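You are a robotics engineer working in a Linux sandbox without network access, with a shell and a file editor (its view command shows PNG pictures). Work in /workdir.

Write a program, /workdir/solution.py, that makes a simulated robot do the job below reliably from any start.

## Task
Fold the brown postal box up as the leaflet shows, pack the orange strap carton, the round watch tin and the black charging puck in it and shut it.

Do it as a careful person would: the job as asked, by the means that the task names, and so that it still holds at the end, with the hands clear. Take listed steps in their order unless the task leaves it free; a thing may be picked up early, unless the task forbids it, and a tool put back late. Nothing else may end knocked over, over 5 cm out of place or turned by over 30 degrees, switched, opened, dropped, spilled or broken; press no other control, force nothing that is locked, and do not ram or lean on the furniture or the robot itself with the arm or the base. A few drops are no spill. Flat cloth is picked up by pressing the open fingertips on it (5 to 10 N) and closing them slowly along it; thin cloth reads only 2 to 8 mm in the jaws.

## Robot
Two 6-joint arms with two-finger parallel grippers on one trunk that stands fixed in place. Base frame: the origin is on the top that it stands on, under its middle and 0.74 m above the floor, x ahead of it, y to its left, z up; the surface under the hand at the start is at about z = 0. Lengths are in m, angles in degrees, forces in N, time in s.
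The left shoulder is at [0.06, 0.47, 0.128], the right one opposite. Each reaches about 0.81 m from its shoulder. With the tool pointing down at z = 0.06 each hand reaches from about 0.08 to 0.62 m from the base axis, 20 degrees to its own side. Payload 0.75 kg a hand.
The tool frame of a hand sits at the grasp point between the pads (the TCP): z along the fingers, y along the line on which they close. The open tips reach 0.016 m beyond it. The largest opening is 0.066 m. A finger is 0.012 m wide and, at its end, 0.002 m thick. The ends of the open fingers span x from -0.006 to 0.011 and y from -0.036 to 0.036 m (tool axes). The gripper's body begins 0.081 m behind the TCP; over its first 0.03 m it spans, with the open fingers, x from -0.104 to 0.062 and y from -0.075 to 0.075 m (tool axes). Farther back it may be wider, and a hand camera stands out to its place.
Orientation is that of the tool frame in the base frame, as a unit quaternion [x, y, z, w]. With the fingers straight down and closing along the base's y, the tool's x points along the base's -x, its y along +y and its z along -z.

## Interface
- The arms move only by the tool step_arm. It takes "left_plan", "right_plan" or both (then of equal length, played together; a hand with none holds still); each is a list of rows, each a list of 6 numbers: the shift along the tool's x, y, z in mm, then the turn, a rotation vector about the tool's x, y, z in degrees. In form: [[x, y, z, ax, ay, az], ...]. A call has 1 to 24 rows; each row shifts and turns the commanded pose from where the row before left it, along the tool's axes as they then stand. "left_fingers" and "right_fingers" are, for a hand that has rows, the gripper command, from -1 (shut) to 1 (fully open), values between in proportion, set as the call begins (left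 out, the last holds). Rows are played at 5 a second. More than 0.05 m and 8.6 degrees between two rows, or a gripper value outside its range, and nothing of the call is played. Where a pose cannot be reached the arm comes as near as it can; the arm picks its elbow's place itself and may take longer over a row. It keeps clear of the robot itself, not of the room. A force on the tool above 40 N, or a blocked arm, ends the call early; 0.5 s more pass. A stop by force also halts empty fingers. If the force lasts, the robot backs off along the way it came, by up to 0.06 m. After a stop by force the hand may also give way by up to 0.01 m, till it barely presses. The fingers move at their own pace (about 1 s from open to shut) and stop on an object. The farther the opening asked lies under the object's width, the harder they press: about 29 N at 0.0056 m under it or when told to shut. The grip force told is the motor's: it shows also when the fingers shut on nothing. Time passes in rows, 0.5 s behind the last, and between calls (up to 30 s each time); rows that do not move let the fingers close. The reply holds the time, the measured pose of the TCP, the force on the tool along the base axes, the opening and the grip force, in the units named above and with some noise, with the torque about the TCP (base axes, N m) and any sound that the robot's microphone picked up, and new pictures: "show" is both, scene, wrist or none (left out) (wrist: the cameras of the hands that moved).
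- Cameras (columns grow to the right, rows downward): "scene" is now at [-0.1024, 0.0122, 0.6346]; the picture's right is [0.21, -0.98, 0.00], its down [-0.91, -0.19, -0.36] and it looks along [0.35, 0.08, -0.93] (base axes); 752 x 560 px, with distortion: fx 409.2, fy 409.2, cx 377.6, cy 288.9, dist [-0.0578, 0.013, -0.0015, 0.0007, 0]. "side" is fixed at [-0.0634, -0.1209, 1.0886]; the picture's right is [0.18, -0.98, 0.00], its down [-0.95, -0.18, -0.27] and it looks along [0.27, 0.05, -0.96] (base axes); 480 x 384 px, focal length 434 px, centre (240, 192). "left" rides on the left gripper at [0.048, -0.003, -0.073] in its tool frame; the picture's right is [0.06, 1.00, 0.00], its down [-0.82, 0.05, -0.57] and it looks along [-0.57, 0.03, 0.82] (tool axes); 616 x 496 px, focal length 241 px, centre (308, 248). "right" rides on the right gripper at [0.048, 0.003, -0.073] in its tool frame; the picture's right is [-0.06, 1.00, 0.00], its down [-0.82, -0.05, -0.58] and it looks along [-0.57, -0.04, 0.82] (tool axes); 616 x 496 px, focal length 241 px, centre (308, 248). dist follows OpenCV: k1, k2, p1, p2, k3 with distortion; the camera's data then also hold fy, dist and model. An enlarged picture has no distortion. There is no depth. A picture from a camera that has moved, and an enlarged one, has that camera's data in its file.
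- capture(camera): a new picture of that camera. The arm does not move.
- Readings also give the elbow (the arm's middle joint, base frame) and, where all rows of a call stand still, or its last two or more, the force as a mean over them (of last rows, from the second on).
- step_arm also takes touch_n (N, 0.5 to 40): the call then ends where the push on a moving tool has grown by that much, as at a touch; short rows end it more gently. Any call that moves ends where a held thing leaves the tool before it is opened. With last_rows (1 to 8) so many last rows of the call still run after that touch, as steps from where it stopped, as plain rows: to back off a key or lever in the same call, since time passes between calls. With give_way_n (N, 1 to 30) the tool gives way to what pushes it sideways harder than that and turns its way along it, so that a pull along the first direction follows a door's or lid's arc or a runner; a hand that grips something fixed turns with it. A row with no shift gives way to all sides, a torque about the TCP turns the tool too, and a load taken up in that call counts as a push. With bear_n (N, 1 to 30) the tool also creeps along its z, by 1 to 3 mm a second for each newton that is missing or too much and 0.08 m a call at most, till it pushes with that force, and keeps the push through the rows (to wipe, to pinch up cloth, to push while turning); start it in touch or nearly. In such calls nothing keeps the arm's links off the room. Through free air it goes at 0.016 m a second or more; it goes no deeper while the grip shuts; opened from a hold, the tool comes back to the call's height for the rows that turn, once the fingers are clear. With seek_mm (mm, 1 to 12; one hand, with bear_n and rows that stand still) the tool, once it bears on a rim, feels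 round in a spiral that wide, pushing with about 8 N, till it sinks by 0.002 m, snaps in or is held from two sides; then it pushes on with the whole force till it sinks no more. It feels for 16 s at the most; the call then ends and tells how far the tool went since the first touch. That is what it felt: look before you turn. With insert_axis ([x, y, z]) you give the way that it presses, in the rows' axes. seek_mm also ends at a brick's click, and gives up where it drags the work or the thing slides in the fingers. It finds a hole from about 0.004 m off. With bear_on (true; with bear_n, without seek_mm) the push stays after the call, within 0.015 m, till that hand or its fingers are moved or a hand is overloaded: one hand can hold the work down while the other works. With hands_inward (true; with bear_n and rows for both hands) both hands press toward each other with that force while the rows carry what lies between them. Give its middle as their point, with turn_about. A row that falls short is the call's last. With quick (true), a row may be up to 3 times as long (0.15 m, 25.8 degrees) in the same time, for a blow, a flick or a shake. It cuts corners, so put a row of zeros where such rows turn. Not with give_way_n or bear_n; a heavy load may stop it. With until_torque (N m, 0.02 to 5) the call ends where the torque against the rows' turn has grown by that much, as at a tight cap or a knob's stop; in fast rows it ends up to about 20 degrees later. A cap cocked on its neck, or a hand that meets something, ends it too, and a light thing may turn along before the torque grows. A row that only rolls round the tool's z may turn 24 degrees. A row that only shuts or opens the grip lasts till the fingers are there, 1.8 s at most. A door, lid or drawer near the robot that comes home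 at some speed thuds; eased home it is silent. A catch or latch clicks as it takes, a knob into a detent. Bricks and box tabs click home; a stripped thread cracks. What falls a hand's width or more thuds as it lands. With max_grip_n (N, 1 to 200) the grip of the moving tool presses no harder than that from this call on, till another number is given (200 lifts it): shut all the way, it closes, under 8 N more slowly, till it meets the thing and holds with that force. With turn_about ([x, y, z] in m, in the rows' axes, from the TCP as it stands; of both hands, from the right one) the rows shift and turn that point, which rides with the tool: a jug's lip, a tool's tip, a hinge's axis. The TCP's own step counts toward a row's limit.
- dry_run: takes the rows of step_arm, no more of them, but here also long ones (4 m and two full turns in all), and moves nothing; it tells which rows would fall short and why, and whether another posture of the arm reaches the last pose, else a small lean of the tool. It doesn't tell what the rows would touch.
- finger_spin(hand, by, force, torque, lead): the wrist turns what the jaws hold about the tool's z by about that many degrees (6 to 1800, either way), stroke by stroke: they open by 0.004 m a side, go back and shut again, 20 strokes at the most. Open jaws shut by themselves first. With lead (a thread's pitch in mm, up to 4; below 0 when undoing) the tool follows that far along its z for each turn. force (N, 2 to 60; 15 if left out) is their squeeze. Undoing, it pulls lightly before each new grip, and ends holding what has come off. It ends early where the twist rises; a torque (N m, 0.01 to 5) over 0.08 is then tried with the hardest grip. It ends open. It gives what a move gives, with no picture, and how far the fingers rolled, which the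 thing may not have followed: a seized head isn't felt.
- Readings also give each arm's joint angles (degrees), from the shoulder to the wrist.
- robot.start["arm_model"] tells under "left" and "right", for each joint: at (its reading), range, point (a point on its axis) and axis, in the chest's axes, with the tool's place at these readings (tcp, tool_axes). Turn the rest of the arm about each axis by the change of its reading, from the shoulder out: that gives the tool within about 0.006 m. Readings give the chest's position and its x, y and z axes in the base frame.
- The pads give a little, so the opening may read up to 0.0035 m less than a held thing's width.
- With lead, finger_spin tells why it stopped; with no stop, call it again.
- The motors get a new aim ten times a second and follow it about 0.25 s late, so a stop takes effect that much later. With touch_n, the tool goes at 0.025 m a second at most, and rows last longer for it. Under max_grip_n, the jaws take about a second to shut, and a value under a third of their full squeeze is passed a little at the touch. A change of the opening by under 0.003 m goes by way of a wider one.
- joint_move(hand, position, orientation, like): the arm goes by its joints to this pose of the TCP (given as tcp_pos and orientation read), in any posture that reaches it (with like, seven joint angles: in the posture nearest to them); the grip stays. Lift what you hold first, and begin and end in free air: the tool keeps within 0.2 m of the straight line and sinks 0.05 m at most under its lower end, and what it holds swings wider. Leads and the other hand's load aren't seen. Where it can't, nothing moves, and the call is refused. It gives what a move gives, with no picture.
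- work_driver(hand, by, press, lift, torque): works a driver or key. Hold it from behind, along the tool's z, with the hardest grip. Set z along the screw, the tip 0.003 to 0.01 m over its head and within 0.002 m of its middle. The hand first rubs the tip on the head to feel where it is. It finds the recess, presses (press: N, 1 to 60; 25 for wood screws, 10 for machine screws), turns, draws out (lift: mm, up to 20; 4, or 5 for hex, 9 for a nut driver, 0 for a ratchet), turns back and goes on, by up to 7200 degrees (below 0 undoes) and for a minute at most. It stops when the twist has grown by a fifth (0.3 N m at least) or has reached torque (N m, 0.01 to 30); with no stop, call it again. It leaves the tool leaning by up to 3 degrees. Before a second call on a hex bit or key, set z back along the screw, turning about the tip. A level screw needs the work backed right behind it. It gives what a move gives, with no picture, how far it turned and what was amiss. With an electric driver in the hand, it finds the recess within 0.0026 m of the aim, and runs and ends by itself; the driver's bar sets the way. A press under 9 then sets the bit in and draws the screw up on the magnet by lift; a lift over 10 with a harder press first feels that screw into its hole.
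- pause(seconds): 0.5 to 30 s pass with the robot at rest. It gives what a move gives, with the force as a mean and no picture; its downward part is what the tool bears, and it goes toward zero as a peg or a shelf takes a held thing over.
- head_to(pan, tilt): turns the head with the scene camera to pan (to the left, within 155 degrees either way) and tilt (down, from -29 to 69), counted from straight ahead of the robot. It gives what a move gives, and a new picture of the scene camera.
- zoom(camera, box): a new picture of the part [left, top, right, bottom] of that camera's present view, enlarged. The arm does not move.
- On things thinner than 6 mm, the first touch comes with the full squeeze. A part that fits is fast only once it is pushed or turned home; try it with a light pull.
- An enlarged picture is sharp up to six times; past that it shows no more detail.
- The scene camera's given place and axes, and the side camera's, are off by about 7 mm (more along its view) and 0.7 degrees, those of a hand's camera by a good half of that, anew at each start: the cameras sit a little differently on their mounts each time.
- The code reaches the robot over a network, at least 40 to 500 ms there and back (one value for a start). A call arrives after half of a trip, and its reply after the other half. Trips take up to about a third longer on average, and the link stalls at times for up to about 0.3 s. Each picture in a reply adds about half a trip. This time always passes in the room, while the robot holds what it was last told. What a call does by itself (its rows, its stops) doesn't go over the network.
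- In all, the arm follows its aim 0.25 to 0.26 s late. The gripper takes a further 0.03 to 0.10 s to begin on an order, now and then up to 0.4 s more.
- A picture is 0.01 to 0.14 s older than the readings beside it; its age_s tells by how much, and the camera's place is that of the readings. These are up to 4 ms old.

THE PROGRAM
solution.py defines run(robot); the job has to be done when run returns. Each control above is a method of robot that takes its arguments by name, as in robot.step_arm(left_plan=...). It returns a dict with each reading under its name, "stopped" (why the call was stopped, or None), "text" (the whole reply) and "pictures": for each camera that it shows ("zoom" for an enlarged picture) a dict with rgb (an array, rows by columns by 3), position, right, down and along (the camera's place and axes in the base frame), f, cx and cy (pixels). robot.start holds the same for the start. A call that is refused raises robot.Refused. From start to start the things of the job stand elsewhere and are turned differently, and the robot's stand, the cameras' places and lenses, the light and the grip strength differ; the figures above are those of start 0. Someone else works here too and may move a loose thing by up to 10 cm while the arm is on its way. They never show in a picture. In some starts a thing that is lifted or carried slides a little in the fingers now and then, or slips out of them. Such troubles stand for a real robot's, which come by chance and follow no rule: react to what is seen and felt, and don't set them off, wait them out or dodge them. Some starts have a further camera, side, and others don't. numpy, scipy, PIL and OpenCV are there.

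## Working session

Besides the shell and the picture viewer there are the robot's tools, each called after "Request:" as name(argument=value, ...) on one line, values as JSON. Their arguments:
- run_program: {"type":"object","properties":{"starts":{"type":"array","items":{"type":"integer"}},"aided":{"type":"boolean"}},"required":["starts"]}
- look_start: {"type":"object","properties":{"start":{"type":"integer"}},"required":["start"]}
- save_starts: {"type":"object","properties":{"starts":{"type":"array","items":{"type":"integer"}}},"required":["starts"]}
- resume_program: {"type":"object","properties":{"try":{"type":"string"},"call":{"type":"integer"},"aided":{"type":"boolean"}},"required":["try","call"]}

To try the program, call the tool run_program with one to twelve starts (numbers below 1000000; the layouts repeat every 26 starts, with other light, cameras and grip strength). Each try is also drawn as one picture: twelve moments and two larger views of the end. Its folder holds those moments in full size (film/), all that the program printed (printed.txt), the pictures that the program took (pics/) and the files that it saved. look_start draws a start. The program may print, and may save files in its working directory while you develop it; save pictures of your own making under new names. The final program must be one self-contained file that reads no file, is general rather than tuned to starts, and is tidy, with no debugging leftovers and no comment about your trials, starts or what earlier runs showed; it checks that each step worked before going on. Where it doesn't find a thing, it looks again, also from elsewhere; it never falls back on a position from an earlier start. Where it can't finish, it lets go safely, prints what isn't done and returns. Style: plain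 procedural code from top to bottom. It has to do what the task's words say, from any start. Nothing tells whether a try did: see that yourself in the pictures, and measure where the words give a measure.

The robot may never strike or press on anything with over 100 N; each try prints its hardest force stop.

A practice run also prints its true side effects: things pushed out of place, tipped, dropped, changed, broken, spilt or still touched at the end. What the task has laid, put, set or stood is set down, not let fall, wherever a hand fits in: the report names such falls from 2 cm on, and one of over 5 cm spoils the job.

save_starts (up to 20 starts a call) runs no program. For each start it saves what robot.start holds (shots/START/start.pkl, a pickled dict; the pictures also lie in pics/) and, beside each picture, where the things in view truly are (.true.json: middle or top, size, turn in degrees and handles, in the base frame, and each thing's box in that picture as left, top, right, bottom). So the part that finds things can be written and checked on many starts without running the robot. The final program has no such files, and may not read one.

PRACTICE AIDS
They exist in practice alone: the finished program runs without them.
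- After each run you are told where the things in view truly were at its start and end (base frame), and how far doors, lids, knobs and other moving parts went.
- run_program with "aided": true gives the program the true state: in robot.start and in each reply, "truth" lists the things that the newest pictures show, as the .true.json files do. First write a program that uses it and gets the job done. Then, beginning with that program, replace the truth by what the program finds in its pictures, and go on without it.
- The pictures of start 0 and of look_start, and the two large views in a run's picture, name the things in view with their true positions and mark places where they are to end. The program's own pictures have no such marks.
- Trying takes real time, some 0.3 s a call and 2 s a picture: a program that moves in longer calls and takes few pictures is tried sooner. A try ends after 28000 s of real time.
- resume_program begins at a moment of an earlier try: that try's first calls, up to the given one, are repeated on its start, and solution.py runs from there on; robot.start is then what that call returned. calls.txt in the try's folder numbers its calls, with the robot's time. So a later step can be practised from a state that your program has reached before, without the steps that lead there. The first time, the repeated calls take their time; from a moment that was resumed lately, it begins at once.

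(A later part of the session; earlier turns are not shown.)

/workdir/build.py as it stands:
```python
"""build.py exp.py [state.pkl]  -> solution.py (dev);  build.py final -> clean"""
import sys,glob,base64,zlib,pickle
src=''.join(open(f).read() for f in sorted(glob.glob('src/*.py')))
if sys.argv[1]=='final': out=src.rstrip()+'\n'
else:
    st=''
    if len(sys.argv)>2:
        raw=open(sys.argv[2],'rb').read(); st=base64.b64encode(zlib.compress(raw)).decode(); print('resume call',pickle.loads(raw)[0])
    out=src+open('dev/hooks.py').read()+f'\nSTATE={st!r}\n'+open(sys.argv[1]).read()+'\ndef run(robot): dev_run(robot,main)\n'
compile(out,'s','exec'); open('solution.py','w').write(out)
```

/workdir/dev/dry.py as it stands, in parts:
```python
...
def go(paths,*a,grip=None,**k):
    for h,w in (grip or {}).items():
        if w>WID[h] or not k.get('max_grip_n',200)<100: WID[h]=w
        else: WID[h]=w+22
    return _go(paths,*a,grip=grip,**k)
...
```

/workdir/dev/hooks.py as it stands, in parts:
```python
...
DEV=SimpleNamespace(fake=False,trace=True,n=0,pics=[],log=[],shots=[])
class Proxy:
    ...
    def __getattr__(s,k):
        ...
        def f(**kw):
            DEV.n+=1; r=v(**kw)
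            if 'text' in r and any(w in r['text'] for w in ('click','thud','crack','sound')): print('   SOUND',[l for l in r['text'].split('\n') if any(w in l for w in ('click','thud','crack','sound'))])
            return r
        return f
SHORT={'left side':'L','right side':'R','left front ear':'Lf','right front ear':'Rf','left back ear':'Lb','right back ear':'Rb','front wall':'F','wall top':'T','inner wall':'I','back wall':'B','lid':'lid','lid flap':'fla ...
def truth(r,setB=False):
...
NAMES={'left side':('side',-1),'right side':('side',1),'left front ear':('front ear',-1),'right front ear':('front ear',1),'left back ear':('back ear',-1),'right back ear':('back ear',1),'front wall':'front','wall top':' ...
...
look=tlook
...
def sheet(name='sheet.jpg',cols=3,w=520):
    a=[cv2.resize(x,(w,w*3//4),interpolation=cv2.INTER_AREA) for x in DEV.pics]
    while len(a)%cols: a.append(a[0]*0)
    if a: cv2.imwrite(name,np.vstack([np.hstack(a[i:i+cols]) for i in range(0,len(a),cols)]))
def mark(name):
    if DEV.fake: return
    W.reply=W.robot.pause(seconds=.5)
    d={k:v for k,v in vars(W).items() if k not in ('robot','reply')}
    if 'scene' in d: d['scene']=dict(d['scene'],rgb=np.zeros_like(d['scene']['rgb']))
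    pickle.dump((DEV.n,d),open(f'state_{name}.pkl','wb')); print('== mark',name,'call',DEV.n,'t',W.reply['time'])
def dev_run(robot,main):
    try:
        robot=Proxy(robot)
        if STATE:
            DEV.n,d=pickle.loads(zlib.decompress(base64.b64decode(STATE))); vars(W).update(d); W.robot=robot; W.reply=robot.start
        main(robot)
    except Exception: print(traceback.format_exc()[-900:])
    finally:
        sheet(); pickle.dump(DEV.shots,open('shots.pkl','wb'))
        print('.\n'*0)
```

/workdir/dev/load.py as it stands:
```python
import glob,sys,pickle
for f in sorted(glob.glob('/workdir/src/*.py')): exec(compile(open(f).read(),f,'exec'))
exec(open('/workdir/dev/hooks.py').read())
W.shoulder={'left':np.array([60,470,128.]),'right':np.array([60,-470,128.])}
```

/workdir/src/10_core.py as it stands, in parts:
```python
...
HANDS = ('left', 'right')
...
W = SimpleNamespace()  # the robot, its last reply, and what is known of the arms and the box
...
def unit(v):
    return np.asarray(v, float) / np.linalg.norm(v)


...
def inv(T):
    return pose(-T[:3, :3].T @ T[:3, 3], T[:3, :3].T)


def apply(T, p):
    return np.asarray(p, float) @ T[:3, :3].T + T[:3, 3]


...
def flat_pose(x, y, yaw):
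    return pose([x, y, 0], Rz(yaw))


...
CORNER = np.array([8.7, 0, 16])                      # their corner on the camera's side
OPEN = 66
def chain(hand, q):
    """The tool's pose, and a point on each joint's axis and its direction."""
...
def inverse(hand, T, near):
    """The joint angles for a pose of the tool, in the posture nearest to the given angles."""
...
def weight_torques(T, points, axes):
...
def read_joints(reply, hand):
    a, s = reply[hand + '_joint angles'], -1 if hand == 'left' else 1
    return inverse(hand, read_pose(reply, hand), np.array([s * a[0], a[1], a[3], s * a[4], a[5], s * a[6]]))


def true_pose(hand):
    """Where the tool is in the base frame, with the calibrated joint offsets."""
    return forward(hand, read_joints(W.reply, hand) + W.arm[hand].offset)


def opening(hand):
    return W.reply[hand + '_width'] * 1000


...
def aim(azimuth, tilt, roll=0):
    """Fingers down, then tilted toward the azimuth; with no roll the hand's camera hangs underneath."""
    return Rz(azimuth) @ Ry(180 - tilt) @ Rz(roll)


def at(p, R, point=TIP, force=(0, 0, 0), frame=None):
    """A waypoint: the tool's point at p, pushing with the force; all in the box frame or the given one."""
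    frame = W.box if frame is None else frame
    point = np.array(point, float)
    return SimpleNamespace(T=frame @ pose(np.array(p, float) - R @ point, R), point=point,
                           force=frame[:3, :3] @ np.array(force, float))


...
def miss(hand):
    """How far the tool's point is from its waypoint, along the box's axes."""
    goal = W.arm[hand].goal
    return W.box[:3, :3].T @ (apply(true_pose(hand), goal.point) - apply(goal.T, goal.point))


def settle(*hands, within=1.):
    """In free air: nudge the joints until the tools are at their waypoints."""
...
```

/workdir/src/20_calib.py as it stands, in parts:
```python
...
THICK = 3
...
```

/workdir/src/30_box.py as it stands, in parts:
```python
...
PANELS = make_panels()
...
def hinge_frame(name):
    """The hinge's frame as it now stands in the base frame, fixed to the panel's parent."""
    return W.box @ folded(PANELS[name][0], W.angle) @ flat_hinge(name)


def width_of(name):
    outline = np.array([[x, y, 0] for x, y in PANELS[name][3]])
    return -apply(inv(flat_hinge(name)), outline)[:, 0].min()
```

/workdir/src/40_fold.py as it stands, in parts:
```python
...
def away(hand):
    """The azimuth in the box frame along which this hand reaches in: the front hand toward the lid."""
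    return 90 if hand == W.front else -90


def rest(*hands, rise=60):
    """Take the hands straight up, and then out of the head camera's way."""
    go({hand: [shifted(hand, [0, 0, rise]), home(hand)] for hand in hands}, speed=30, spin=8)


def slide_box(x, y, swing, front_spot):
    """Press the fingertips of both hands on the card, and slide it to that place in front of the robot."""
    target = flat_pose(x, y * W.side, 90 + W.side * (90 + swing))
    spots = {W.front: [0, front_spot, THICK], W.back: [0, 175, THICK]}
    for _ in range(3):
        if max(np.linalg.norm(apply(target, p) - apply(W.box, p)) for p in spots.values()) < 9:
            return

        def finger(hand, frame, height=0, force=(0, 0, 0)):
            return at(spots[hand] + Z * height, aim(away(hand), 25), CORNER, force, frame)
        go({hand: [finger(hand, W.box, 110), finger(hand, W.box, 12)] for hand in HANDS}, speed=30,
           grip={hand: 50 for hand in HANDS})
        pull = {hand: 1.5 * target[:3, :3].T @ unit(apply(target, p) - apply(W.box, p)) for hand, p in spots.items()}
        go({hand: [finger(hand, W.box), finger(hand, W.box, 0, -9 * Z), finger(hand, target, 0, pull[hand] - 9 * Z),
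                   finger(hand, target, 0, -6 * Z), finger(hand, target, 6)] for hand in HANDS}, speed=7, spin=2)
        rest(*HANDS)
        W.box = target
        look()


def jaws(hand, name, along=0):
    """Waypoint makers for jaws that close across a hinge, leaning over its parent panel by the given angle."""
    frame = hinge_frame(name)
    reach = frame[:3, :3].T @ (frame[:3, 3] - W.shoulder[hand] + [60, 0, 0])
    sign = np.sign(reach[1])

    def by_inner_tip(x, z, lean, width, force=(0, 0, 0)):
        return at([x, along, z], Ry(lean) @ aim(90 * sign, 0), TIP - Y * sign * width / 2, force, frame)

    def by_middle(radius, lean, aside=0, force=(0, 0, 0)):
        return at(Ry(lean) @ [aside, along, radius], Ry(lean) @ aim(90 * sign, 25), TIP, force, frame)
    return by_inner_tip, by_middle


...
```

```bash
cd /workdir && cat runs/017_start0/printed.txt | cut -c1-200 | head -40; ls runs/017_start0; sed -n 1,200p runs/019_start0/calls.txt | sed -n 60,76p | cut -c1-220
```

```text
   # start dbox 0,0,-0 
pinch 43.4 L 0.1 phi -2.5 inner [-80.7   3.7] outer [-134.3    1.3] w 53.6 g 7.9 dbox -1,-0,-0  [ 0.5  2.4 12.4]
P 44.8 L 2.4 phi -0.5 inner [-80.9   3.6] outer [-134.2    3.1] w 53.3 g 7.2 dbox -1,-0,-0 L= [-6.9 -7.5 13.9]
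10 47.2 L 12.9 phi 8.7 inner [-79.5   3.5] outer [-131.8   11.5] w 52.9 g 11.5 dbox 0,-1,-1 L=1 [-7.3 -6.6 15.1]
f25 49.1 L 29.7 phi 23.4 inner [-78.3   3.6] outer [-125.8   24.2] w 51.8 g 11.1 dbox 2,-2,-2 L=3 [-6.4  2.3 26.3]
f40 50.9 L 42.9 phi 37.9 inner [-82.5   4.2] outer [-119.7   33.2] w 47.2 g 8.6 dbox 2,-2,-2 L=4 [-8.2 -1.1 25.1]
f50 52.5 L 50.6 phi 47.7 inner [-85.1   4.5] outer [-115.    37.5] w 44.6 g 11.2 dbox 2,-3,-2 L=5 [-9.8  5.4 24.5]
held 62.8 L 51.7 phi 49.0 inner [-85.    4.7] outer [-114.2   38.3] w 44.6 g 11.1 dbox 2,-3,-2 L=5 [ 0.4  0.7 18.7]
open 64.7 L 27.0 phi 49.8 inner [-80.9   6.1] outer [-123.2   56.1] w 65.5 g 0.0 dbox 4,-2,-2 L=2 [ 0.6 -1.9 -5.5]
   #  dbox 4,-2,-2 L=27
back 67.4 L 27.0 phi 0.0 inner [-79.    6.7] outer [-144.5    6.8] w 65.5 g 0.0 dbox 0,0,-0 L=27 [ 1.9  9.9 -0.4]
c2 70.7 L 28.6 phi -0.1 inner [-83.9   4. ] outer [-126.4    3.9] w 42.5 g 4.9 dbox 0,0,-0 L=29 [-1.9 -7.6  7.8]
c2 15 72.9 L 44.9 phi 14.4 inner [-86.3   4.7] outer [-122.9   14.1] w 37.8 g 11.0 dbox 1,0,-0 L=45 [-1.8 -7.4  7.5]
c2 30 74.7 L 60.2 phi 29.2 inner [-86.2   5.2] outer [-118.6   23.3] w 37.1 g 11.4 dbox 1,0,-0 L=60 [-1.9 -2.  19.2]
c2 45 76.6 L 75.6 phi 44.4 inner [-85.3   5. ] outer [-111.8   30.9] w 37.1 g 10.7 dbox 1,0,-0 L=76 [-2.9  6.3 19.1]
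open 78.5 L 35.5 phi 44.5 inner [-81.4   6.8] outer [-128.4   53. ] w 65.9 g 0.0 dbox 2,1,-0 L=36 [-1.1 -2.2 -5.1]
   #  dbox 2,1,-0 L=36
back 81.0 L 35.5 phi 0.3 inner [-80.    5.9] outer [-145.9    6.2] w 65.9 g 0.1 dbox 0,0,-0 L=36 [2.7 9.4 0.4]
c3 84.5 L 87.3 phi -0.5 inner [-86.4   3.5] outer [-88.2   3.5] w 1.8 g 28.8 dbox -1,-0,-0 L= [ -3.9 -10.6   6.1]
   # c3 dbox -1,-0,-0 L=87
bend 86.4 L 87.8 phi -0.3 inner [-85.9   3.6] outer [-87.7   3.6] w 1.8 g 29.4 dbox -1,-0,-0 L= [-3.  -7.5  1.4]
free 89.3 L 48.4 phi -15.8 inner [-73.9  12.4] outer [-110.9    1.9] w 38.5 g 0.0 dbox 10,2,-0 L=4 [ 5.2  9.4 12.2]
   #  dbox 10,2,-0 L=48
later 94.2 L 48.4 phi -15.8 inner [-84.   12.3] outer [-121.     1.8] w 38.5 g 0.0 dbox 0,0,-0 L=48 [ 4.2  9.1 13.6]
bend 97.5 L 104.5 phi 15.1 inner [-91.    9.2] outer [-92.8   9.7] w 1.8 g 29.0 dbox -7,-3,-1 L= [-2.7  1.6 15.6]
free 100.3 L 56.3 phi -0.0 inner [-83.3   4.8] outer [-123.3    4.8] w 40.0 g 0.1 dbox 1,-1,-1 L=5 [2.2 8.9 0.5]
   #  dbox 1,-1,-1 L=56
later 105.2 L 56.3 phi -0.1 inner [-84.5   5.3] outer [-124.5    5.2] w 40.0 g 0.0 dbox 0,0,-0 L=56 [2.  7.  1.3]
bend 108.2 L 103.8 phi 14.7 inner [-88.1   4. ] outer [-89.9   4.4] w 1.8 g 28.8 dbox -3,-0,-1 L= [-2.   0.3 12.5]
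free 118.7 L 60.4 phi -0.1 inner [-82.8   5.1] outer [-122.8    5.1] w 40.0 g 0.1 dbox 1,-1,-0 L=6 [2.  9.  1.6]
   #  dbox 1,-1,-0 L=60
later 123.6 L 60.4 phi -0.2 inner [-84.    5.4] outer [-124.     5.2] w 40.0 g 0.1 dbox 0,0,-0 L=60 [2.4 7.1 0.8]
bend 127.3 L 111.7 phi 24.6 inner [-87.9   3.4] outer [-89.6   4.1] w 1.8 g 28.5 dbox -3,-0,-1 L= [-0.9  0.1 11.9]
free 130.1 L 63.4 phi 9.8 inner [-83.6   6.2] outer [-123.   13.] w 40.0 g 0.0 dbox 1,0,-0 L=63 [-0.1 -0.3 -5. ]
   #  dbox 1,0,-0 L=63
later 134.9 L 63.4 phi 9.8 inner [-84.5   7.5] outer [-123.9   14.3] w 40.0 g 0.0 dbox 0,0,-0 L=63 [ 0.9 -2.2 -3.2]
   # end dbox 0,0,-0 L=63
== mark a call 103 t 141.7

calls.txt
film
film.png
pics
printed.txt
sheet.jpg
shots.pkl
solution.py
state_a.pkl
60 89.3 s step_arm
61 89.5 s capture
62 94.3 s step_arm
63 95.9 s step_arm
64 97.1 s step_arm
65 101.1 s step_arm
66 101.1 s zoom
67 101.3 s zoom
68 101.5 s zoom
69 101.6 s zoom
70 105.9 s step_arm
71 107.1 s step_arm
72 108.2 s step_arm
73 109.5 s step_arm
74 110.7 s step_arm
75 112.1 s step_arm
76 112.1 s capture
```

```bash
cd /workdir && awk '/^STATE=/{f=1;next} f' runs/017_start0/solution.py | head -60; head -5 runs/019_start0/calls.txt; ls runs/019_start0/pics | head -30
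```

```text
def main(robot):
    tr('start')
    for h in HANDS: W.arm[h].bias[:]=0
    h='right'; R=lambda f:Ry(f)@aim(-90,0); P=lambda w:(3.5,w/2,16)
    def st(tag):
        z=robot.capture(camera=h); t={x['name']:x for x in z['truth']}; a=t['brown postal box left side']['now']
        T=inv(W.box)@true_pose(h); w=opening(h); o=apply(T,(3.5,-w/2,16)); i=apply(T,(3.5,w/2,16))
        print(tag,W.reply['time'],'L',a,'phi %.1f'%np.degrees(np.arctan2(-T[0,2],-T[2,2])),'inner',i[::2],'outer',o[::2],'w %.1f g %.1f'%(w,W.reply[h+'_finger_force']),truth(z)[:16],W.box[:3,:3].T@W.reply[h+'_wrist_force'])
        return a
    c=[-80,0,3]
    go({h:[at([-75,40,80],R(-2),P(66)),at([-80,0,12],R(-2.8),P(66))]},speed=25,grip={h:66},wait=1)
    settle(h)
    F=(0,0,-26)
    go({h:[at(c,R(-2.8),P(66)),at(c,R(-2.8),P(66),F)]},speed=3)
    go({h:[at(c,R(-2.8),P(54),F)]},speed=1.5,wait=1,grip={h:30},max_grip_n=7); st('pinch')
    F=(5,0,-26)
    go({h:[at(c,R(0),P(54),F)]},spin=1.5); st('P')
    go({h:[at(c,R(10),P(53),F)]},spin=2,max_grip_n=13); st('10')
    for f in (25,40,50):
        go({h:[at(c,R(f),P(52),F)]},speed=3,spin=3); st('f%d'%f)
    if opening(h)<40: return
    go({h:[at([-84,0,3],R(50),P(46),(0,0,-15))]},speed=3,spin=4); W.reply=robot.pause(seconds=8); st('held')
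    go({h:[at([-78,0,6],R(50),P(66))]},speed=3,grip={h:66},wait=1); st('open'); tr('',True)
    go({h:[at([-76,0,6],R(0),P(66))]},speed=5); st('back')
    c=[-84,0,3]; F=(0,0,-15)
    go({h:[at(c,R(0),P(66),F)]},speed=3)
    go({h:[at(c,R(0),P(44),F)]},speed=3,wait=1,grip={h:10},max_grip_n=12); st('c2')
    for f in (15,30,45):
        go({h:[at(c,R(f),P(opening(h)-1),F)]},speed=3,spin=3); st('c2 %d'%f)
    go({h:[at([-78,0,6],R(45),P(66))]},speed=3,grip={h:66},wait=1); st('open'); tr('',True)
    go({h:[at([-78,0,6],R(0),P(66))]},speed=5); st('back')
    go({h:[at(c,R(0),P(44),F)]},speed=3,grip={h:44})
    go({h:[at([-86.5,0,3],R(0),P(0),F)]},speed=5,wait=2,grip={h:0},max_grip_n=200); st('c3'); hpeek(h,'c3')
    F=(0,0,-8)
    for f,t in ((0,.5),(15,.5),(15,8),(25,.5)):
        go({h:[at([-86.5,0,3],R(0),P(0),F),at([-86.5,0,3],R(f),P(0),F)]},speed=5,spin=3,grip={h:0},wait=1); st('bend')
        W.reply=robot.pause(seconds=t)
        go({h:[at([-82,0,5],R(f-15),P(40))]},speed=5,grip={h:40},wait=1); st('free'); tr('',True)
        W.reply=robot.pause(seconds=4); st('later')
    go({h:[at([-86.5,0,70],R(3),P(0)),home(h)]}); peek('end',setB=True)
    mark('a')

def run(robot): dev_run(robot,main)
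1 3.4 s step_arm
2 4.2 s joint_move
3 5.0 s joint_move
4 6.2 s head_to
5 10.1 s step_arm
033_zoom.json
033_zoom.png
034_zoom.json
034_zoom.png
035_zoom.json
035_zoom.png
036_zoom.json
036_zoom.png
042_zoom.json
042_zoom.png
043_zoom.json
043_zoom.png
044_zoom.json
044_zoom.png
045_zoom.json
045_zoom.png
051_zoom.json
051_zoom.png
052_zoom.json
052_zoom.png
053_zoom.json
053_zoom.png
054_zoom.json
054_zoom.png
059_zoom.json
059_zoom.png
060_zoom.json
060_zoom.png
061_zoom.json
061_zoom.png
```

```bash
cd /workdir && python3 - <<'E'
s=open('src/40_fold.py').read()
a=s.index("def slide_box"); b=s.index("def jaws")
s=s[:a]+'''def slide_box(x, y, swing, front_spot):
    """Press the fingertips of both hands on the card, and slide it to that place in front of the robot."""
    target = flat_pose(x, y * W.side, 90 + W.side * (90 + swing))
    for _ in range(3):
        spots = {W.front: np.array([0, front_spot, THICK]), W.back: np.array([0, 175, THICK])}
        if max(np.linalg.norm(apply(target, p) - apply(W.box, p)) for p in spots.values()) < 9:
            return

        def finger(hand, frame, height=0, force=(0, 0, 0)):
            return at(spots[hand] + Z * height, aim(away(hand), 25), CORNER, force, frame)
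        go({hand: [finger(hand, W.box, 110), finger(hand, W.box, 12)] for hand in HANDS}, speed=30,
           grip={hand: 50 for hand in HANDS})
        go({hand: [finger(hand, W.box), finger(hand, W.box, 0, -10 * Z)] for hand in HANDS}, speed=5)
        spots = {hand: spots[hand] + miss(hand) * [1, 1, 0] for hand in HANDS}
        pull = {hand: 3 * unit(spots[hand] - apply(inv(target) @ W.box, spots[hand])) for hand in HANDS}
        W.box = target
        for _ in range(5):
            go({hand: [finger(hand, target, 0, pull[hand] - 10 * Z)] for hand in HANDS}, speed=7, spin=2)
            lag = {hand: miss(hand) * [-1, -1, 0] for hand in HANDS}
            if max(map(np.linalg.norm, lag.values())) < 3:
                break
            pull = {hand: np.clip(pull[hand] + .3 * lag[hand], -8, 8) for hand in HANDS}
        go({hand: [finger(hand, target, 0, -10 * Z), finger(hand, target, 6)] for hand in HANDS}, speed=7)
        rest(*HANDS)
        look()


'''+s[b:]
open('src/40_fold.py','w').write(s)
E
cat > exp.py <<'E'
def dry(**k):
    if DEV.fake:
        for n,v in k.items(): W.angle[NAMES[{b:a for a,b in SHORT.items()}[n]]]=v
def st(h,name,tag):
    if DEV.fake: return 0
    z=W.robot.capture(camera=h); t={x['name']:x for x in z['truth']}; k='brown postal box '+{b:a for a,b in NAMES.items()}[name]
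    a=t[k]['now'] if k in t else None
    F=hinge_frame(name); T=inv(F)@true_pose(h); w=opening(h); p=sorted([apply(T,(3.5,s*w/2,16)) for s in (-1,1)],key=lambda p:p[0])
    print('  ',tag,W.reply['time'],'a',a,'phi %.1f'%np.degrees(np.arctan2(-T[0,2],-T[2,2])),'yaw %.1f'%np.degrees(np.arctan(T[1,1]/T[0,1])),'in',p[1],'out',p[0][::2],'w %.1f g %.1f'%(w,W.reply[h+'_finger_force']),truth(z)[:14],F[:3,:3].T@W.reply[h+'_wrist_force'])
    return a
def pry(hand,name,leans,along=0,inside=6.5,N=14):
    tip, _ = jaws(hand, name, along)
    span, top = width_of(name) + inside, THICK / 2
    wide, level = min(span + 12, OPEN), -np.degrees(2.65 / span)
    press, push = np.array([0, 0, -26]), np.array([5, 0, -26])
    go({hand: [tip(inside, 100, level, wide), tip(inside, 10, level, wide)]}, speed=30, grip={hand: wide})
    settle(hand, within=1.5)
    go({hand: [tip(inside, top, level, wide), tip(inside, top, level, wide, press)]}, speed=3); st(hand,name,'press')
    go({hand: [tip(inside, top, level, span, press)]}, speed=1.5, grip={hand: span - 24}, wait=1, max_grip_n=7); st(hand,name,'pinch')
    go({hand: [tip(inside, top, level, span, push)]}, wait=4,max_grip_n=N); st(hand,name,'N')
    for f in leans:
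        go({hand: [tip(inside, top, f, span-1, push)]}, spin=1.5); st(hand,name,'f%d'%f)
        if opening(hand)<span-14: break
    go({hand: [tip(inside, top, f, span-1, .6*press)]}, wait=15)
    go({hand: [tip(inside + 2, top + 4, f, OPEN)]}, speed=3, grip={hand: OPEN}, max_grip_n=200)
    go({hand: [tip(inside + 2, 35, f, OPEN)]}, speed=15)
    rest(hand); look('pry')
def main(robot):
    for h in HANDS: W.arm[h].bias[:]=0
    W.angle={k:0. for k in PANELS if k!='floor'}; W.side=1; W.front,W.back=HANDS
    look('start',False)
    slide_box(163,-76,2,-90)
    mark('A')
    h=W.back
    pry(h,('side',1),(5,12,20,30,40,50))
    slide_box(138,-76,4,-90)
    pry(h,('side',-1),(5,12,20,30,40,50))
E
python3 dev/dry.py runs/009_start0/state_cal.pkl && python3 build.py exp.py runs/009_start0/state_cal.pkl
```

```text
time 104.80000000000003
resume call 25
```

Request:
resume_program(try="009_start0", call=25, aided=true)

```text
start 0: the program ran to its end; ended at 166 s after 97 calls; force stops 0; side effects: none; picture: runs/020_start0/film.png
truly, at the start (base frame, m): brown postal box middle [0.195, -0.045, 0.002], turned 164.0 degrees; orange strap carton middle [0.11, 0.253, 0.013], turned 111.0 degrees; brown postal box inside top [0.195, -0.047, 0.003], turned 164.0 degrees; round watch tin middle [0.038, 0.229, 0.014], turned 108.0 degrees; black charging puck middle [0.179, 0.275, 0.013], turned 108.0 degrees; brown postal box left lid wing middle [0.239, -0.254, 0.002], turned to 0.0 degrees (shut 90.0, open 0.0); goods tray middle [0.11, 0.253, 0.006], turned 108.0 degrees; brown postal box lid flap middle [0.12, -0.307, 0.002], turned to 0.0 degrees (shut 90.0, open 0.0); brown postal box left back ear middle [0.275, -0.167, 0.002],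 turned to 0.0 degrees (shut 90.0, open 0.0); brown postal box inner wall middle [0.236, 0.099, 0.002], turned to 0.0 degrees (shut 90.0, open 0.0); brown postal box lid middle [0.144, -0.224, 0.002], turned to 0.0 degrees (shut 90.0, open 0.0); brown postal box wall top middle [0.229, 0.073, 0.002], turned to -0.0 degrees (shut 90.0, open 0.0); brown postal box front wall middle [0.221, 0.047, 0.002], turned to -0.0 degrees (shut 90.0, open 0.0); brown postal box left front ear middle [0.328, 0.018, 0.002], turned to -0.0 degrees (shut 90.0, open 0.0); brown postal box right front ear middle [0.116, 0.079, 0.002], turned to -0.0 degrees (shut 90.0, open 0.0); postal box leaflet middle [0.464, -0.016, 0.133], turned -83.0 degrees
truly, at the end (base frame, m): brown postal box middle [0.134, -0.077, 0.002], turned -177.0 degrees; orange strap carton middle [0.11, 0.253, 0.013], turned 111.0 degrees; brown postal box inside top [0.134, -0.078, 0.003], turned -177.0 degrees; round watch tin middle [0.038, 0.229, 0.014], turned 108.0 degrees; black charging puck middle [0.179, 0.275, 0.013], turned 108.0 degrees; brown postal box lid flap middle [0.151, -0.348, 0.002], turned to 0.2 degrees (shut 90.0, open 0.0); brown postal box left lid wing middle [0.246, -0.259, 0.002], turned to 0.3 degrees (shut 90.0, open 0.0); brown postal box lid middle [0.145, -0.263, 0.002], turned to -0.0 degrees (shut 90.0, open 0.0); goods tray middle [0.11, 0.253, 0.006], turned 108.0 degrees; brown postal box left back ear middle [0.248, -0.165, 0.012], turned to 0.0 degrees (shut 90.0, open 0.0); brown postal box right lid wing middle [0.046, -0.272, 0.002], turned to 0.2 degrees (shut 90.0, open 0.0); brown postal box back wall middle [0.14, -0.172, 0.002], turned to 0.0 degrees (shut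 90.0, open 0.0); brown postal box right back ear middle [0.03, -0.178, 0.002], turned to 0.2 degrees (shut 90.0, open 0.0); brown postal box left side middle [0.242, -0.07, 0.012], turned to 24.7 degrees (shut 90.0, open 0.0); brown postal box inner wall middle [0.125, 0.073, 0.002], turned to 0.1 degrees (shut 90.0, open 0.0); brown postal box left front ear middle [0.236, 0.027, 0.012], turned to 0.0 degrees (shut 90.0, open 0.0)
truly, parts that move: brown postal box left lid wing turns from 90 (shut) to 0 (open) degrees: 0 at the start, 0 to 0.3 on the way, 0.3 at the end; brown postal box lid flap turns from 90 (shut) to 0 (open) degrees: 0 at the start, 0 to 0.2 on the way, 0.2 at the end; brown postal box left back ear turns from 90 (shut) to 0 (open) degrees: 0 at the start, 0 to 0.1 on the way, 0 at the end; brown postal box inner wall turns from 90 (shut) to 0 (open) degrees: 0 at the start, 0 to 0.1 on the way, 0.1 at the end; brown postal box lid turns from 90 (shut) to 0 (open) degrees: 0 at the start, -0.1 to 0.1 on the way, -0 at the end; brown postal box wall top turns from 90 (shut) to 0 (open) degrees: -0 at the start, -0 to 0.2 on the way, 0.1 at the end; brown postal box front wall turns from 90 (shut) to 0 (open) degrees: -0 at the start, -0 to 0.3 on the way, 0.2 at the end; brown postal box left front ear turns from 90 (shut) to 0 (open) degrees: -0 at the start, -0 to 0.1 on the way, 0 at the end
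LOOK start 31.4 box 189,-43,164 moved 0,0,-0  
LOOK  50.0 box 174,-72,176 moved -11,-3,-6  
LOOK  65.2 box 169,-74,179 moved -6,-2,-3  
LOOK  79.2 box 166,-76,180 moved -3,0,-2  
== mark A call 62 t 80.8
   press 88.0 a 0.0 phi -2.5 yaw -0.5 in [ 3.7 -6.2  0.4] out [-62.2  -2.5] w 65.9 g 0.1 dbox 1,-0,-0  [ 0.8  3.9 12.7]
   pinch 89.8 a 0.2 phi -2.4 yaw -0.6 in [ 3.4 -6.1  0.6] out [-48.   -1.6] w 51.5 g 6.9 dbox 1,-0,-0  [-0.7  2.1 14.8]
   N 92.1 a 0.2 phi -2.4 yaw 0.0 in [ 3.4 -6.5  0.6] out [-47.   -1.5] w 50.4 g 14.3 dbox 0,-1,1  [-6.   0.8 13.1]
   f5 94.7 a 0.0 phi 4.5 yaw -0.8 in [ 5.6 -7.8  1.3] out [-24.5   3.6] w 30.2 g 0.1 dbox -12,1,-0  [-0.7 -1.5  1.5]
LOOK pry 106.5 box 178,-78,180 moved -12,2,-0  
LOOK  125.3 box 141,-74,185 moved -3,-1,1  
   press 136.3 a 0.0 phi -2.5 yaw 0.2 in [5.9 1.3 2.3] out [-59.3  -0.6] w 65.2 g 0.0 dbox 0,0,-0  [ 0.1 -3.6 24.3]
   pinch 138.0 a 0.3 phi -2.3 yaw -0.3 in [3.6 1.4 2.1] out [-49.   -0.1] w 52.6 g 8.5 dbox -2,0,-0  [-5.6 -6.8 12.4]
   N 140.1 a 0.5 phi -2.8 yaw -0.5 in [2.7 2.4 1.9] out [-42.3  -0.4] w 45.0 g 11.8 dbox 5,1,-0  [-6.8 -0.6  9.6]
   f5 142.4 a 7.1 phi 3.8 yaw -0.9 in [5.8 2.8 2. ] out [-39.1   5. ] w 45.0 g 14.1 dbox 8,0,-1 L= [-6.9 -3.7 14.5]
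   f12 144.4 a 13.6 phi 10.6 yaw -0.9 in [6.2 3.  2.1] out [-38.   10.3] w 45.0 g 13.6 dbox 8,0,-1 L= [-6.5 -3.2 13.2]
   f20 146.5 a 21.0 phi 18.1 yaw -1.3 in [7.4 3.5 1.9] out [-35.4  15.9] w 45.0 g 14.3 dbox 9,0,-1 L= [-7.9 -6.4 12.3]
   f30 148.8 a 30.4 phi 27.5 yaw -1.8 in [9.  4.  2.3] out [-30.6  22.9] w 44.6 g 13.8 dbox 10,-1,-2  [-6.1 -5.  14.1]
   f40 151.1 a 40.5 phi 37.7 yaw -1.9 in [9.3 4.4 2.6] out [-25.9  29.9] w 44.6 g 13.7 dbox 11,-1,-2  [-4.6 -1.  25.4]
   f50 153.5 a 50.3 phi 47.7 yaw -1.9 in [9.4 4.6 2.5] out [-20.6  35.5] w 44.6 g 13.0 dbox 11,-1,-2  [-4.8 -1.  26.4]
LOOK pry 165.1 box 129,-75,183 moved 12,-0,-2 L=25
```

```bash
cd /workdir && python3 - <<'E'
s=open('dev/hooks.py').read()
s=s.replace("DEV.n+=1; r=v(**kw)\n","DEV.n+=1; r=v(**kw)\n            if k in ('step_arm','pause') and hasattr(W,'arm'): DEV.log.append(dict(n=DEV.n,r={a:b for a,b in r.items() if a not in ('pictures','truth')},arm={h:dict(cmd=a.command.copy(),q=a.q.copy(),way=a.way.copy(),bias=a.bias.copy(),offset=a.offset,goal=a.goal) for h,a in W.arm.items()}))\n")
s=s.replace("sheet(); pickle.dump(DEV.shots,open('shots.pkl','wb'))","sheet(); pickle.dump(DEV.shots,open('shots.pkl','wb')); pickle.dump(DEV.log,open('log.pkl','wb'))")
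open('dev/hooks.py','w').write(s)
E
cat > exp.py <<'E'
def main(robot):
    look('start',False)
    for h,spots in ((W.back,[(75,0),(-75,0),(60,200)]),(W.front,[(75,0),(-75,0),(0,-120)])):
        for x,y in spots:
            R=aim(away(h),0)
            go({h:[at([x,y,80],R),at([x,y,10],R)]},speed=30,grip={h:20}); settle(h)
            for z,f in ((3,0),(3,8),(3,17),(3,26),(3,34),(3,17),(3,0),(12,0)):
                go({h:[at([x,y,z],R,force=(0,0,-f))]},speed=4,wait=2)
                if not DEV.fake: print(h[0],x,y,f,miss(h),W.box[:3,:3].T@W.reply[h+'_wrist_force'])
        rest(h)
E
python3 dev/dry.py runs/020_start0/state_A.pkl && python3 build.py exp.py runs/020_start0/state_A.pkl
```

```text
time 120.79999999999995
resume call 62
```

Request:
resume_program(try="020_start0", call=62, aided=true)

```text
start 0: the program ran to its end; ended at 209 s after 75 calls; force stops 0; side effects: none; picture: runs/021_start0/film.png
truly, at the start (base frame, m): brown postal box middle [0.195, -0.045, 0.002], turned 164.0 degrees; orange strap carton middle [0.11, 0.253, 0.013], turned 111.0 degrees; brown postal box inside top [0.195, -0.047, 0.003], turned 164.0 degrees; round watch tin middle [0.038, 0.229, 0.014], turned 108.0 degrees; black charging puck middle [0.179, 0.275, 0.013], turned 108.0 degrees; brown postal box left lid wing middle [0.239, -0.254, 0.002], turned to 0.0 degrees (shut 90.0, open 0.0); goods tray middle [0.11, 0.253, 0.006], turned 108.0 degrees; brown postal box lid flap middle [0.12, -0.307, 0.002], turned to 0.0 degrees (shut 90.0, open 0.0); brown postal box left back ear middle [0.275, -0.167, 0.002], turned to 0.0 degrees (shut 90.0, open 0.0); brown postal box inner wall middle [0.236, 0.099, 0.002], turned to 0.0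 degrees (shut 90.0, open 0.0); brown postal box lid middle [0.144, -0.224, 0.002], turned to 0.0 degrees (shut 90.0, open 0.0); brown postal box wall top middle [0.229, 0.073, 0.002], turned to -0.0 degrees (shut 90.0, open 0.0); brown postal box front wall middle [0.221, 0.047, 0.002], turned to -0.0 degrees (shut 90.0, open 0.0); brown postal box left front ear middle [0.328, 0.018, 0.002], turned to -0.0 degrees (shut 90.0, open 0.0); brown postal box right front ear middle [0.116, 0.079, 0.002], turned to -0.0 degrees (shut 90.0, open 0.0); postal box leaflet middle [0.464, -0.016, 0.133], turned -83.0 degrees
truly, at the end (base frame, m): brown postal box middle [0.17, -0.078, 0.002], turned -180.0 degrees; orange strap carton middle [0.11, 0.253, 0.013], turned 111.0 degrees; brown postal box inside top [0.17, -0.08, 0.003], turned -180.0 degrees; round watch tin middle [0.038, 0.229, 0.014], turned 108.0 degrees; black charging puck middle [0.179, 0.275, 0.013], turned 108.0 degrees; brown postal box lid flap middle [0.171, -0.35, 0.002], turned to 0.2 degrees (shut 90.0, open 0.0); brown postal box left lid wing middle [0.271, -0.267, 0.002], turned to 0.3 degrees (shut 90.0, open 0.0); brown postal box lid middle [0.171, -0.264, 0.002], turned to -0.1 degrees (shut 90.0, open 0.0); goods tray middle [0.11, 0.253, 0.006], turned 108.0 degrees; brown postal box right lid wing middle [0.071, -0.267, 0.002], turned to 0.3 degrees (shut 90.0, open 0.0); brown postal box left back ear middle [0.281, -0.173, 0.002], turned to 0.1 degrees (shut 90.0, open 0.0); brown postal box back wall middle [0.171, -0.174, 0.002], turned to 0.1 degrees (shut 90.0, open 0.0); brown postal box right back ear middle [0.06, -0.173, 0.002], turned to 0.1 degrees (shut 90.0, open 0.0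); brown postal box left side middle [0.281, -0.078, 0.002], turned to 0.1 degrees (shut 90.0, open 0.0); brown postal box inner wall middle [0.17, 0.072, 0.002], turned to 0.1 degrees (shut 90.0, open 0.0); brown postal box wall top middle [0.17, 0.045, 0.002], turned to 0.2 degrees (shut 90.0, open 0.0)
truly, parts that move: brown postal box left lid wing turns from 90 (shut) to 0 (open) degrees: 0 at the start, 0 to 0.3 on the way, 0.3 at the end; brown postal box lid flap turns from 90 (shut) to 0 (open) degrees: 0 at the start, 0 to 0.2 on the way, 0.2 at the end; brown postal box left back ear turns from 90 (shut) to 0 (open) degrees: 0 at the start, 0 to 0.1 on the way, 0.1 at the end; brown postal box inner wall turns from 90 (shut) to 0 (open) degrees: 0 at the start, 0 to 0.1 on the way, 0.1 at the end; brown postal box lid turns from 90 (shut) to 0 (open) degrees: 0 at the start, -0.2 to 0.1 on the way, -0.1 at the end; brown postal box wall top turns from 90 (shut) to 0 (open) degrees: -0 at the start, -0 to 0.2 on the way, 0.2 at the end; brown postal box front wall turns from 90 (shut) to 0 (open) degrees: -0 at the start, -0.1 to -0 on the way, -0.1 at the end; brown postal box left front ear turns from 90 (shut) to 0 (open) degrees: -0 at the start, -0 to 0.1 on the way, 0.1 at the end
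LOOK start 80.8 box 166,-76,180 moved 0,0,-0  
r 75 0 0 [ 0.  -0.3  0.8] [-0.4 -0.3  3.6]
r 75 0 8 [-0.   0.6 -0.8] [-0.2  3.3  9.1]
r 75 0 17 [ 0.   0.6 -0.8] [-1.9 -3.5 16.4]
r 75 0 26 [-0.1  0.7 -0.8] [-0.3  0.6 20.4]
r 75 0 34 [-0.1  0.7 -0.8] [-0.9 -5.3 29.7]
r 75 0 17 [ 0.1  0.7 -0.8] [-0.3 -0.2 13.3]
r 75 0 0 [ 0.1  1.  -0.8] [-0.3  0.5  2.6]
r 75 0 0 [ 0.7 -0.3  1.5] [ 0.3  0.8 -5.9]
r -75 0 0 [ 0.8 -0.2  0.5] [-1.4 -2.   8.7]
r -75 0 8 [ 0.8 -0.2  0.5] [-0.9  5.2 11.3]
r -75 0 17 [ 0.8 -0.1  0.4] [ 0.8  2.  17.2]
r -75 0 26 [ 0.8 -0.1  0.4] [-0.9  3.  26.1]
r -75 0 34 [ 0.7 -0.   0.4] [ 1.1  4.3 29.6]
r -75 0 17 [ 0.8 -0.1  0.4] [-1.   1.2 20.3]
r -75 0 0 [ 0.9 -0.2  0.5] [-1.9 -2.5  6. ]
r -75 0 0 [ 1.8 -0.3  1.1] [-0.8  0.  -5.6]
r 60 200 0 [ 1.2  0.8 -0.1] [-0.8  0.   3.6]
r 60 200 8 [ 1.1  0.7 -0.5] [ 0.2 -1.3  9.9]
r 60 200 17 [ 1.1  0.7 -0.6] [ 1.9  3.3 19.9]
r 60 200 26 [ 1.1  0.7 -0.6] [ 1.1  1.5 24. ]
r 60 200 34 [ 1.1  0.4 -0.7] [-0.1  1.4 29.5]
r 60 200 17 [ 1.2  0.4 -0.5] [ 0.7  3.5 19.9]
r 60 200 0 [ 1.2  0.4 -0.4] [-0.1  0.4  5.3]
r 60 200 0 [ 0.7 -1.1  0.7] [-1.5  0.  -4.6]
l 75 0 0 [ 0.4 -0.5 -0.2] [-1.2  5.1  8. ]
l 75 0 8 [ 0.4 -0.6 -0.3] [ 0.3 -7.5  9.6]
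l 75 0 17 [ 0.4 -0.6 -0.3] [-0.4 -6.3 15.6]
l 75 0 26 [ 0.3 -0.6 -0.4] [-1.1  6.5 27.4]
l 75 0 34 [ 0.3 -0.5 -0.5] [-1.4 14.1 32. ]
l 75 0 17 [ 0.3 -0.6 -0.3] [-0.5 -7.  16.5]
l 75 0 0 [ 0.4 -0.6 -0.2] [-0.8  9.5  8.2]
l 75 0 0 [ 0.9 -0.4  1.4] [-0.2  2.8 -4.3]
l -75 0 0 [ 0.1 -2.1  0.8] [  4.3 -14.3   2.6]
l -75 0 8 [ 0.1 -2.1  0.7] [ 2.1 -9.  10.6]
l -75 0 17 [-0.  -2.   0.6] [-1.9  6.7 20.9]
l -75 0 26 [-0.  -1.9  0.6] [ 2.2 -5.5 25.3]
l -75 0 34 [-0.  -2.   0.4] [  2.9 -10.9  29.2]
l -75 0 17 [ 0.  -2.   0.6] [-3.   6.6 20.9]
l -75 0 0 [ 0.1 -2.   0.8] [  2.3 -10.6   5. ]
l -75 0 0 [ 0.2 -0.5  0.5] [-0.9  1.2 -4.1]
l 0 -120 0 [-1.2 -0.2  0.5] [1.8 1.4 5. ]
l 0 -120 8 [-1.1 -0.3  0.5] [ 1.6 -0.7  9.9]
l 0 -120 17 [-1.1 -0.2  0.4] [ 1.4 -2.2 18.9]
l 0 -120 26 [-1.  -0.2  0.3] [-0.8  5.6 26.7]
l 0 -120 34 [-1.  -0.2  0.3] [ 0.4 -1.7 29.4]
l 0 -120 17 [-1.1 -0.2  0.4] [ 0.1  3.7 18.7]
l 0 -120 0 [-1.1 -0.2  0.5] [0.3 1.1 6.4]
l 0 -120 0 [-1.2 -0.   0.2] [ 1.   0.7 -5. ]
```

```bash
cd /workdir && cat > dev/t4.py <<'E'
exec(open('/workdir/dev/load.py').read())
n,d=pickle.load(open('runs/020_start0/state_A.pkl','rb')); vars(W).update(d)
L=pickle.load(open('runs/021_start0/log.pkl','rb'))
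np.set_printoptions(precision=2,suppress=True,linewidth=200)
rows=[]
for e in L:
    for h in HANDS:
        a=e['arm'][h]; r=e['r']; q=read_joints(r,h); qc=inverse(h,a['cmd'],q); T,p,ax=chain(h,q)
        F=np.array(r[h+'_wrist_force']); M=np.array(r[h+'_torque'])
        tau=-(np.cross(ax,(T[:3,3]-p)/1000)@F+ax@M)
        rows.append((h,qc-q,tau,weight_torques(T,p,ax),a['way'],a['goal'].force[2],F))
        if h=='right' and e['n']<86 : print(e['n'],'f',a['goal'].force[2],'dq',qc-q,'tau',tau,'way',a['way'].round().astype(int))
for j in range(6):
    A=np.array([[np.radians(r[1][j]),r[3][j],1] for r in rows]); b=np.array([r[2][j] for r in rows])
    x=np.linalg.lstsq(A,b,rcond=None)[0]; print(j,x,'res',(A@x-b).std(),'sd',b.std())
E
python3 dev/t4.py
```

```text
67 f 0.0 dq [ 0.06 -0.15 -0.17  0.31 -0.16 -0.53] tau [0.32 0.87 0.78 0.14 0.05 0.01] way [ 1  1  1 -1 -1 -1]
68 f 0.0 dq [ 0.04 -0.23  0.04  0.34 -0.29 -0.6 ] tau [ 0.16  1.37  0.9   0.04 -0.04 -0.01] way [ 1  1  1 -1 -1 -1]
69 f -8.0 dq [ 0.09  0.24  0.19  0.32 -0.07 -0.35] tau [ 0.36  3.36  1.08 -0.05 -0.56 -0.16] way [ 1  1  1 -1 -1 -1]
70 f -17.0 dq [ 0.09  0.86  0.63  0.38 -0.09 -0.43] tau [ 0.7   6.7   5.11  0.39  0.47 -0.07] way [ 1  1  1 -1 -1 -1]
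71 f -26.0 dq [ 0.1   1.49  1.05  0.45 -0.1  -0.41] tau [ 0.19  8.12  4.79  0.21 -0.07 -0.05] way [ 1  1  1 -1 -1 -1]
72 f -34.0 dq [ 0.1   2.04  1.44  0.51 -0.13 -0.41] tau [ 0.24 12.1   8.89  0.27  0.72 -0.07] way [ 1  1  1 -1 -1 -1]
73 f -17.0 dq [ 0.17  0.87  0.62  0.18 -0.09 -0.23] tau [ 0.17  5.43  3.42  0.2   0.14 -0.06] way [ 1  1  1 -1 -1 -1]
74 f 0.0 dq [ 0.12 -0.29 -0.23  0.17 -0.12 -0.27] tau [ 0.13  1.08  0.55  0.03 -0.    0.01] way [ 1  1  1 -1 -1 -1]
75 f 0.0 dq [ 0.04 -1.57 -0.65  0.11 -0.35 -0.41] tau [-0.03 -2.29 -1.62 -0.06 -0.01 -0.07] way [ 1 -1 -1 -1  1 -1]
76 f 0.0 dq [-0.01 -0.07  0.    0.14 -0.63 -0.43] tau [ 0.16  1.71  1.1  -0.02 -0.   -0.1 ] way [-1  1  1 -1 -1 -1]
77 f 0.0 dq [ 0.33 -0.05 -0.3   0.21 -0.08 -0.19] tau [-0.04  1.42  1.13  0.03  0.13 -0.05] way [ 1  1  1  1 -1 -1]
78 f 0.0 dq [ 0.28  0.11 -0.29  0.23 -0.23 -0.11] tau [ 0.28  3.86  2.87  0.08  0.26 -0.09] way [ 1  1  1  1 -1 -1]
79 f -8.0 dq [ 0.28  0.71  0.12  0.31 -0.25 -0.27] tau [ 1.24  4.57  1.45  0.55 -0.75  0.09] way [ 1  1  1  1 -1 -1]
80 f -17.0 dq [ 0.32  1.48  0.41  0.32 -0.04 -0.2 ] tau [-0.    7.27  3.62  0.1  -0.43  0.06] way [ 1  1  1  1 -1 -1]
81 f -26.0 dq [ 0.32  2.16  0.88  0.4  -0.06 -0.2 ] tau [ 0.83 11.14  5.83  0.44 -0.46  0.09] way [ 1  1  1  1 -1 -1]
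82 f -34.0 dq [ 0.4   2.73  1.34  0.3  -0.17 -0.02] tau [ 0.3  12.47  6.03  0.28 -0.84  0.07] way [ 1  1  1  1 -1 -1]
83 f -17.0 dq [ 0.33  1.42  0.51  0.27 -0.19 -0.15] tau [ 0.55  8.74  4.88  0.39 -0.19  0.07] way [ 1  1  1  1 -1 -1]
84 f 0.0 dq [ 0.32  0.14 -0.34  0.1  -0.17 -0.01] tau [ 0.38  2.83  2.49  0.24  0.47 -0.1 ] way [ 1  1  1  1 -1 -1]
85 f 0.0 dq [ 0.23 -1.43 -0.89  0.05 -0.47 -0.03] tau [ 0.26 -2.34 -1.26  0.08  0.14  0.06] way [ 1 -1 -1  1  1 -1]
0 [0.52 0.   0.03] res 0.2828114517797614 sd 0.2828435884924115
1 [198.72   0.49  -0.26] res 1.378097446598095 sd 4.14782539564909
2 [179.32  -0.93   4.67] res 1.851511745244419 sd 2.6891882002168503
3 [36.08 -2.51  0.01] res 0.14359714779651786 sd 0.18063072564369062
4 [38.92  0.81 -0.07] res 0.8445585473373741 sd 0.8659900407196611
5 [-0.35 57.67  0.06] res 0.058995305760773914 sd 0.07599840741212874
```

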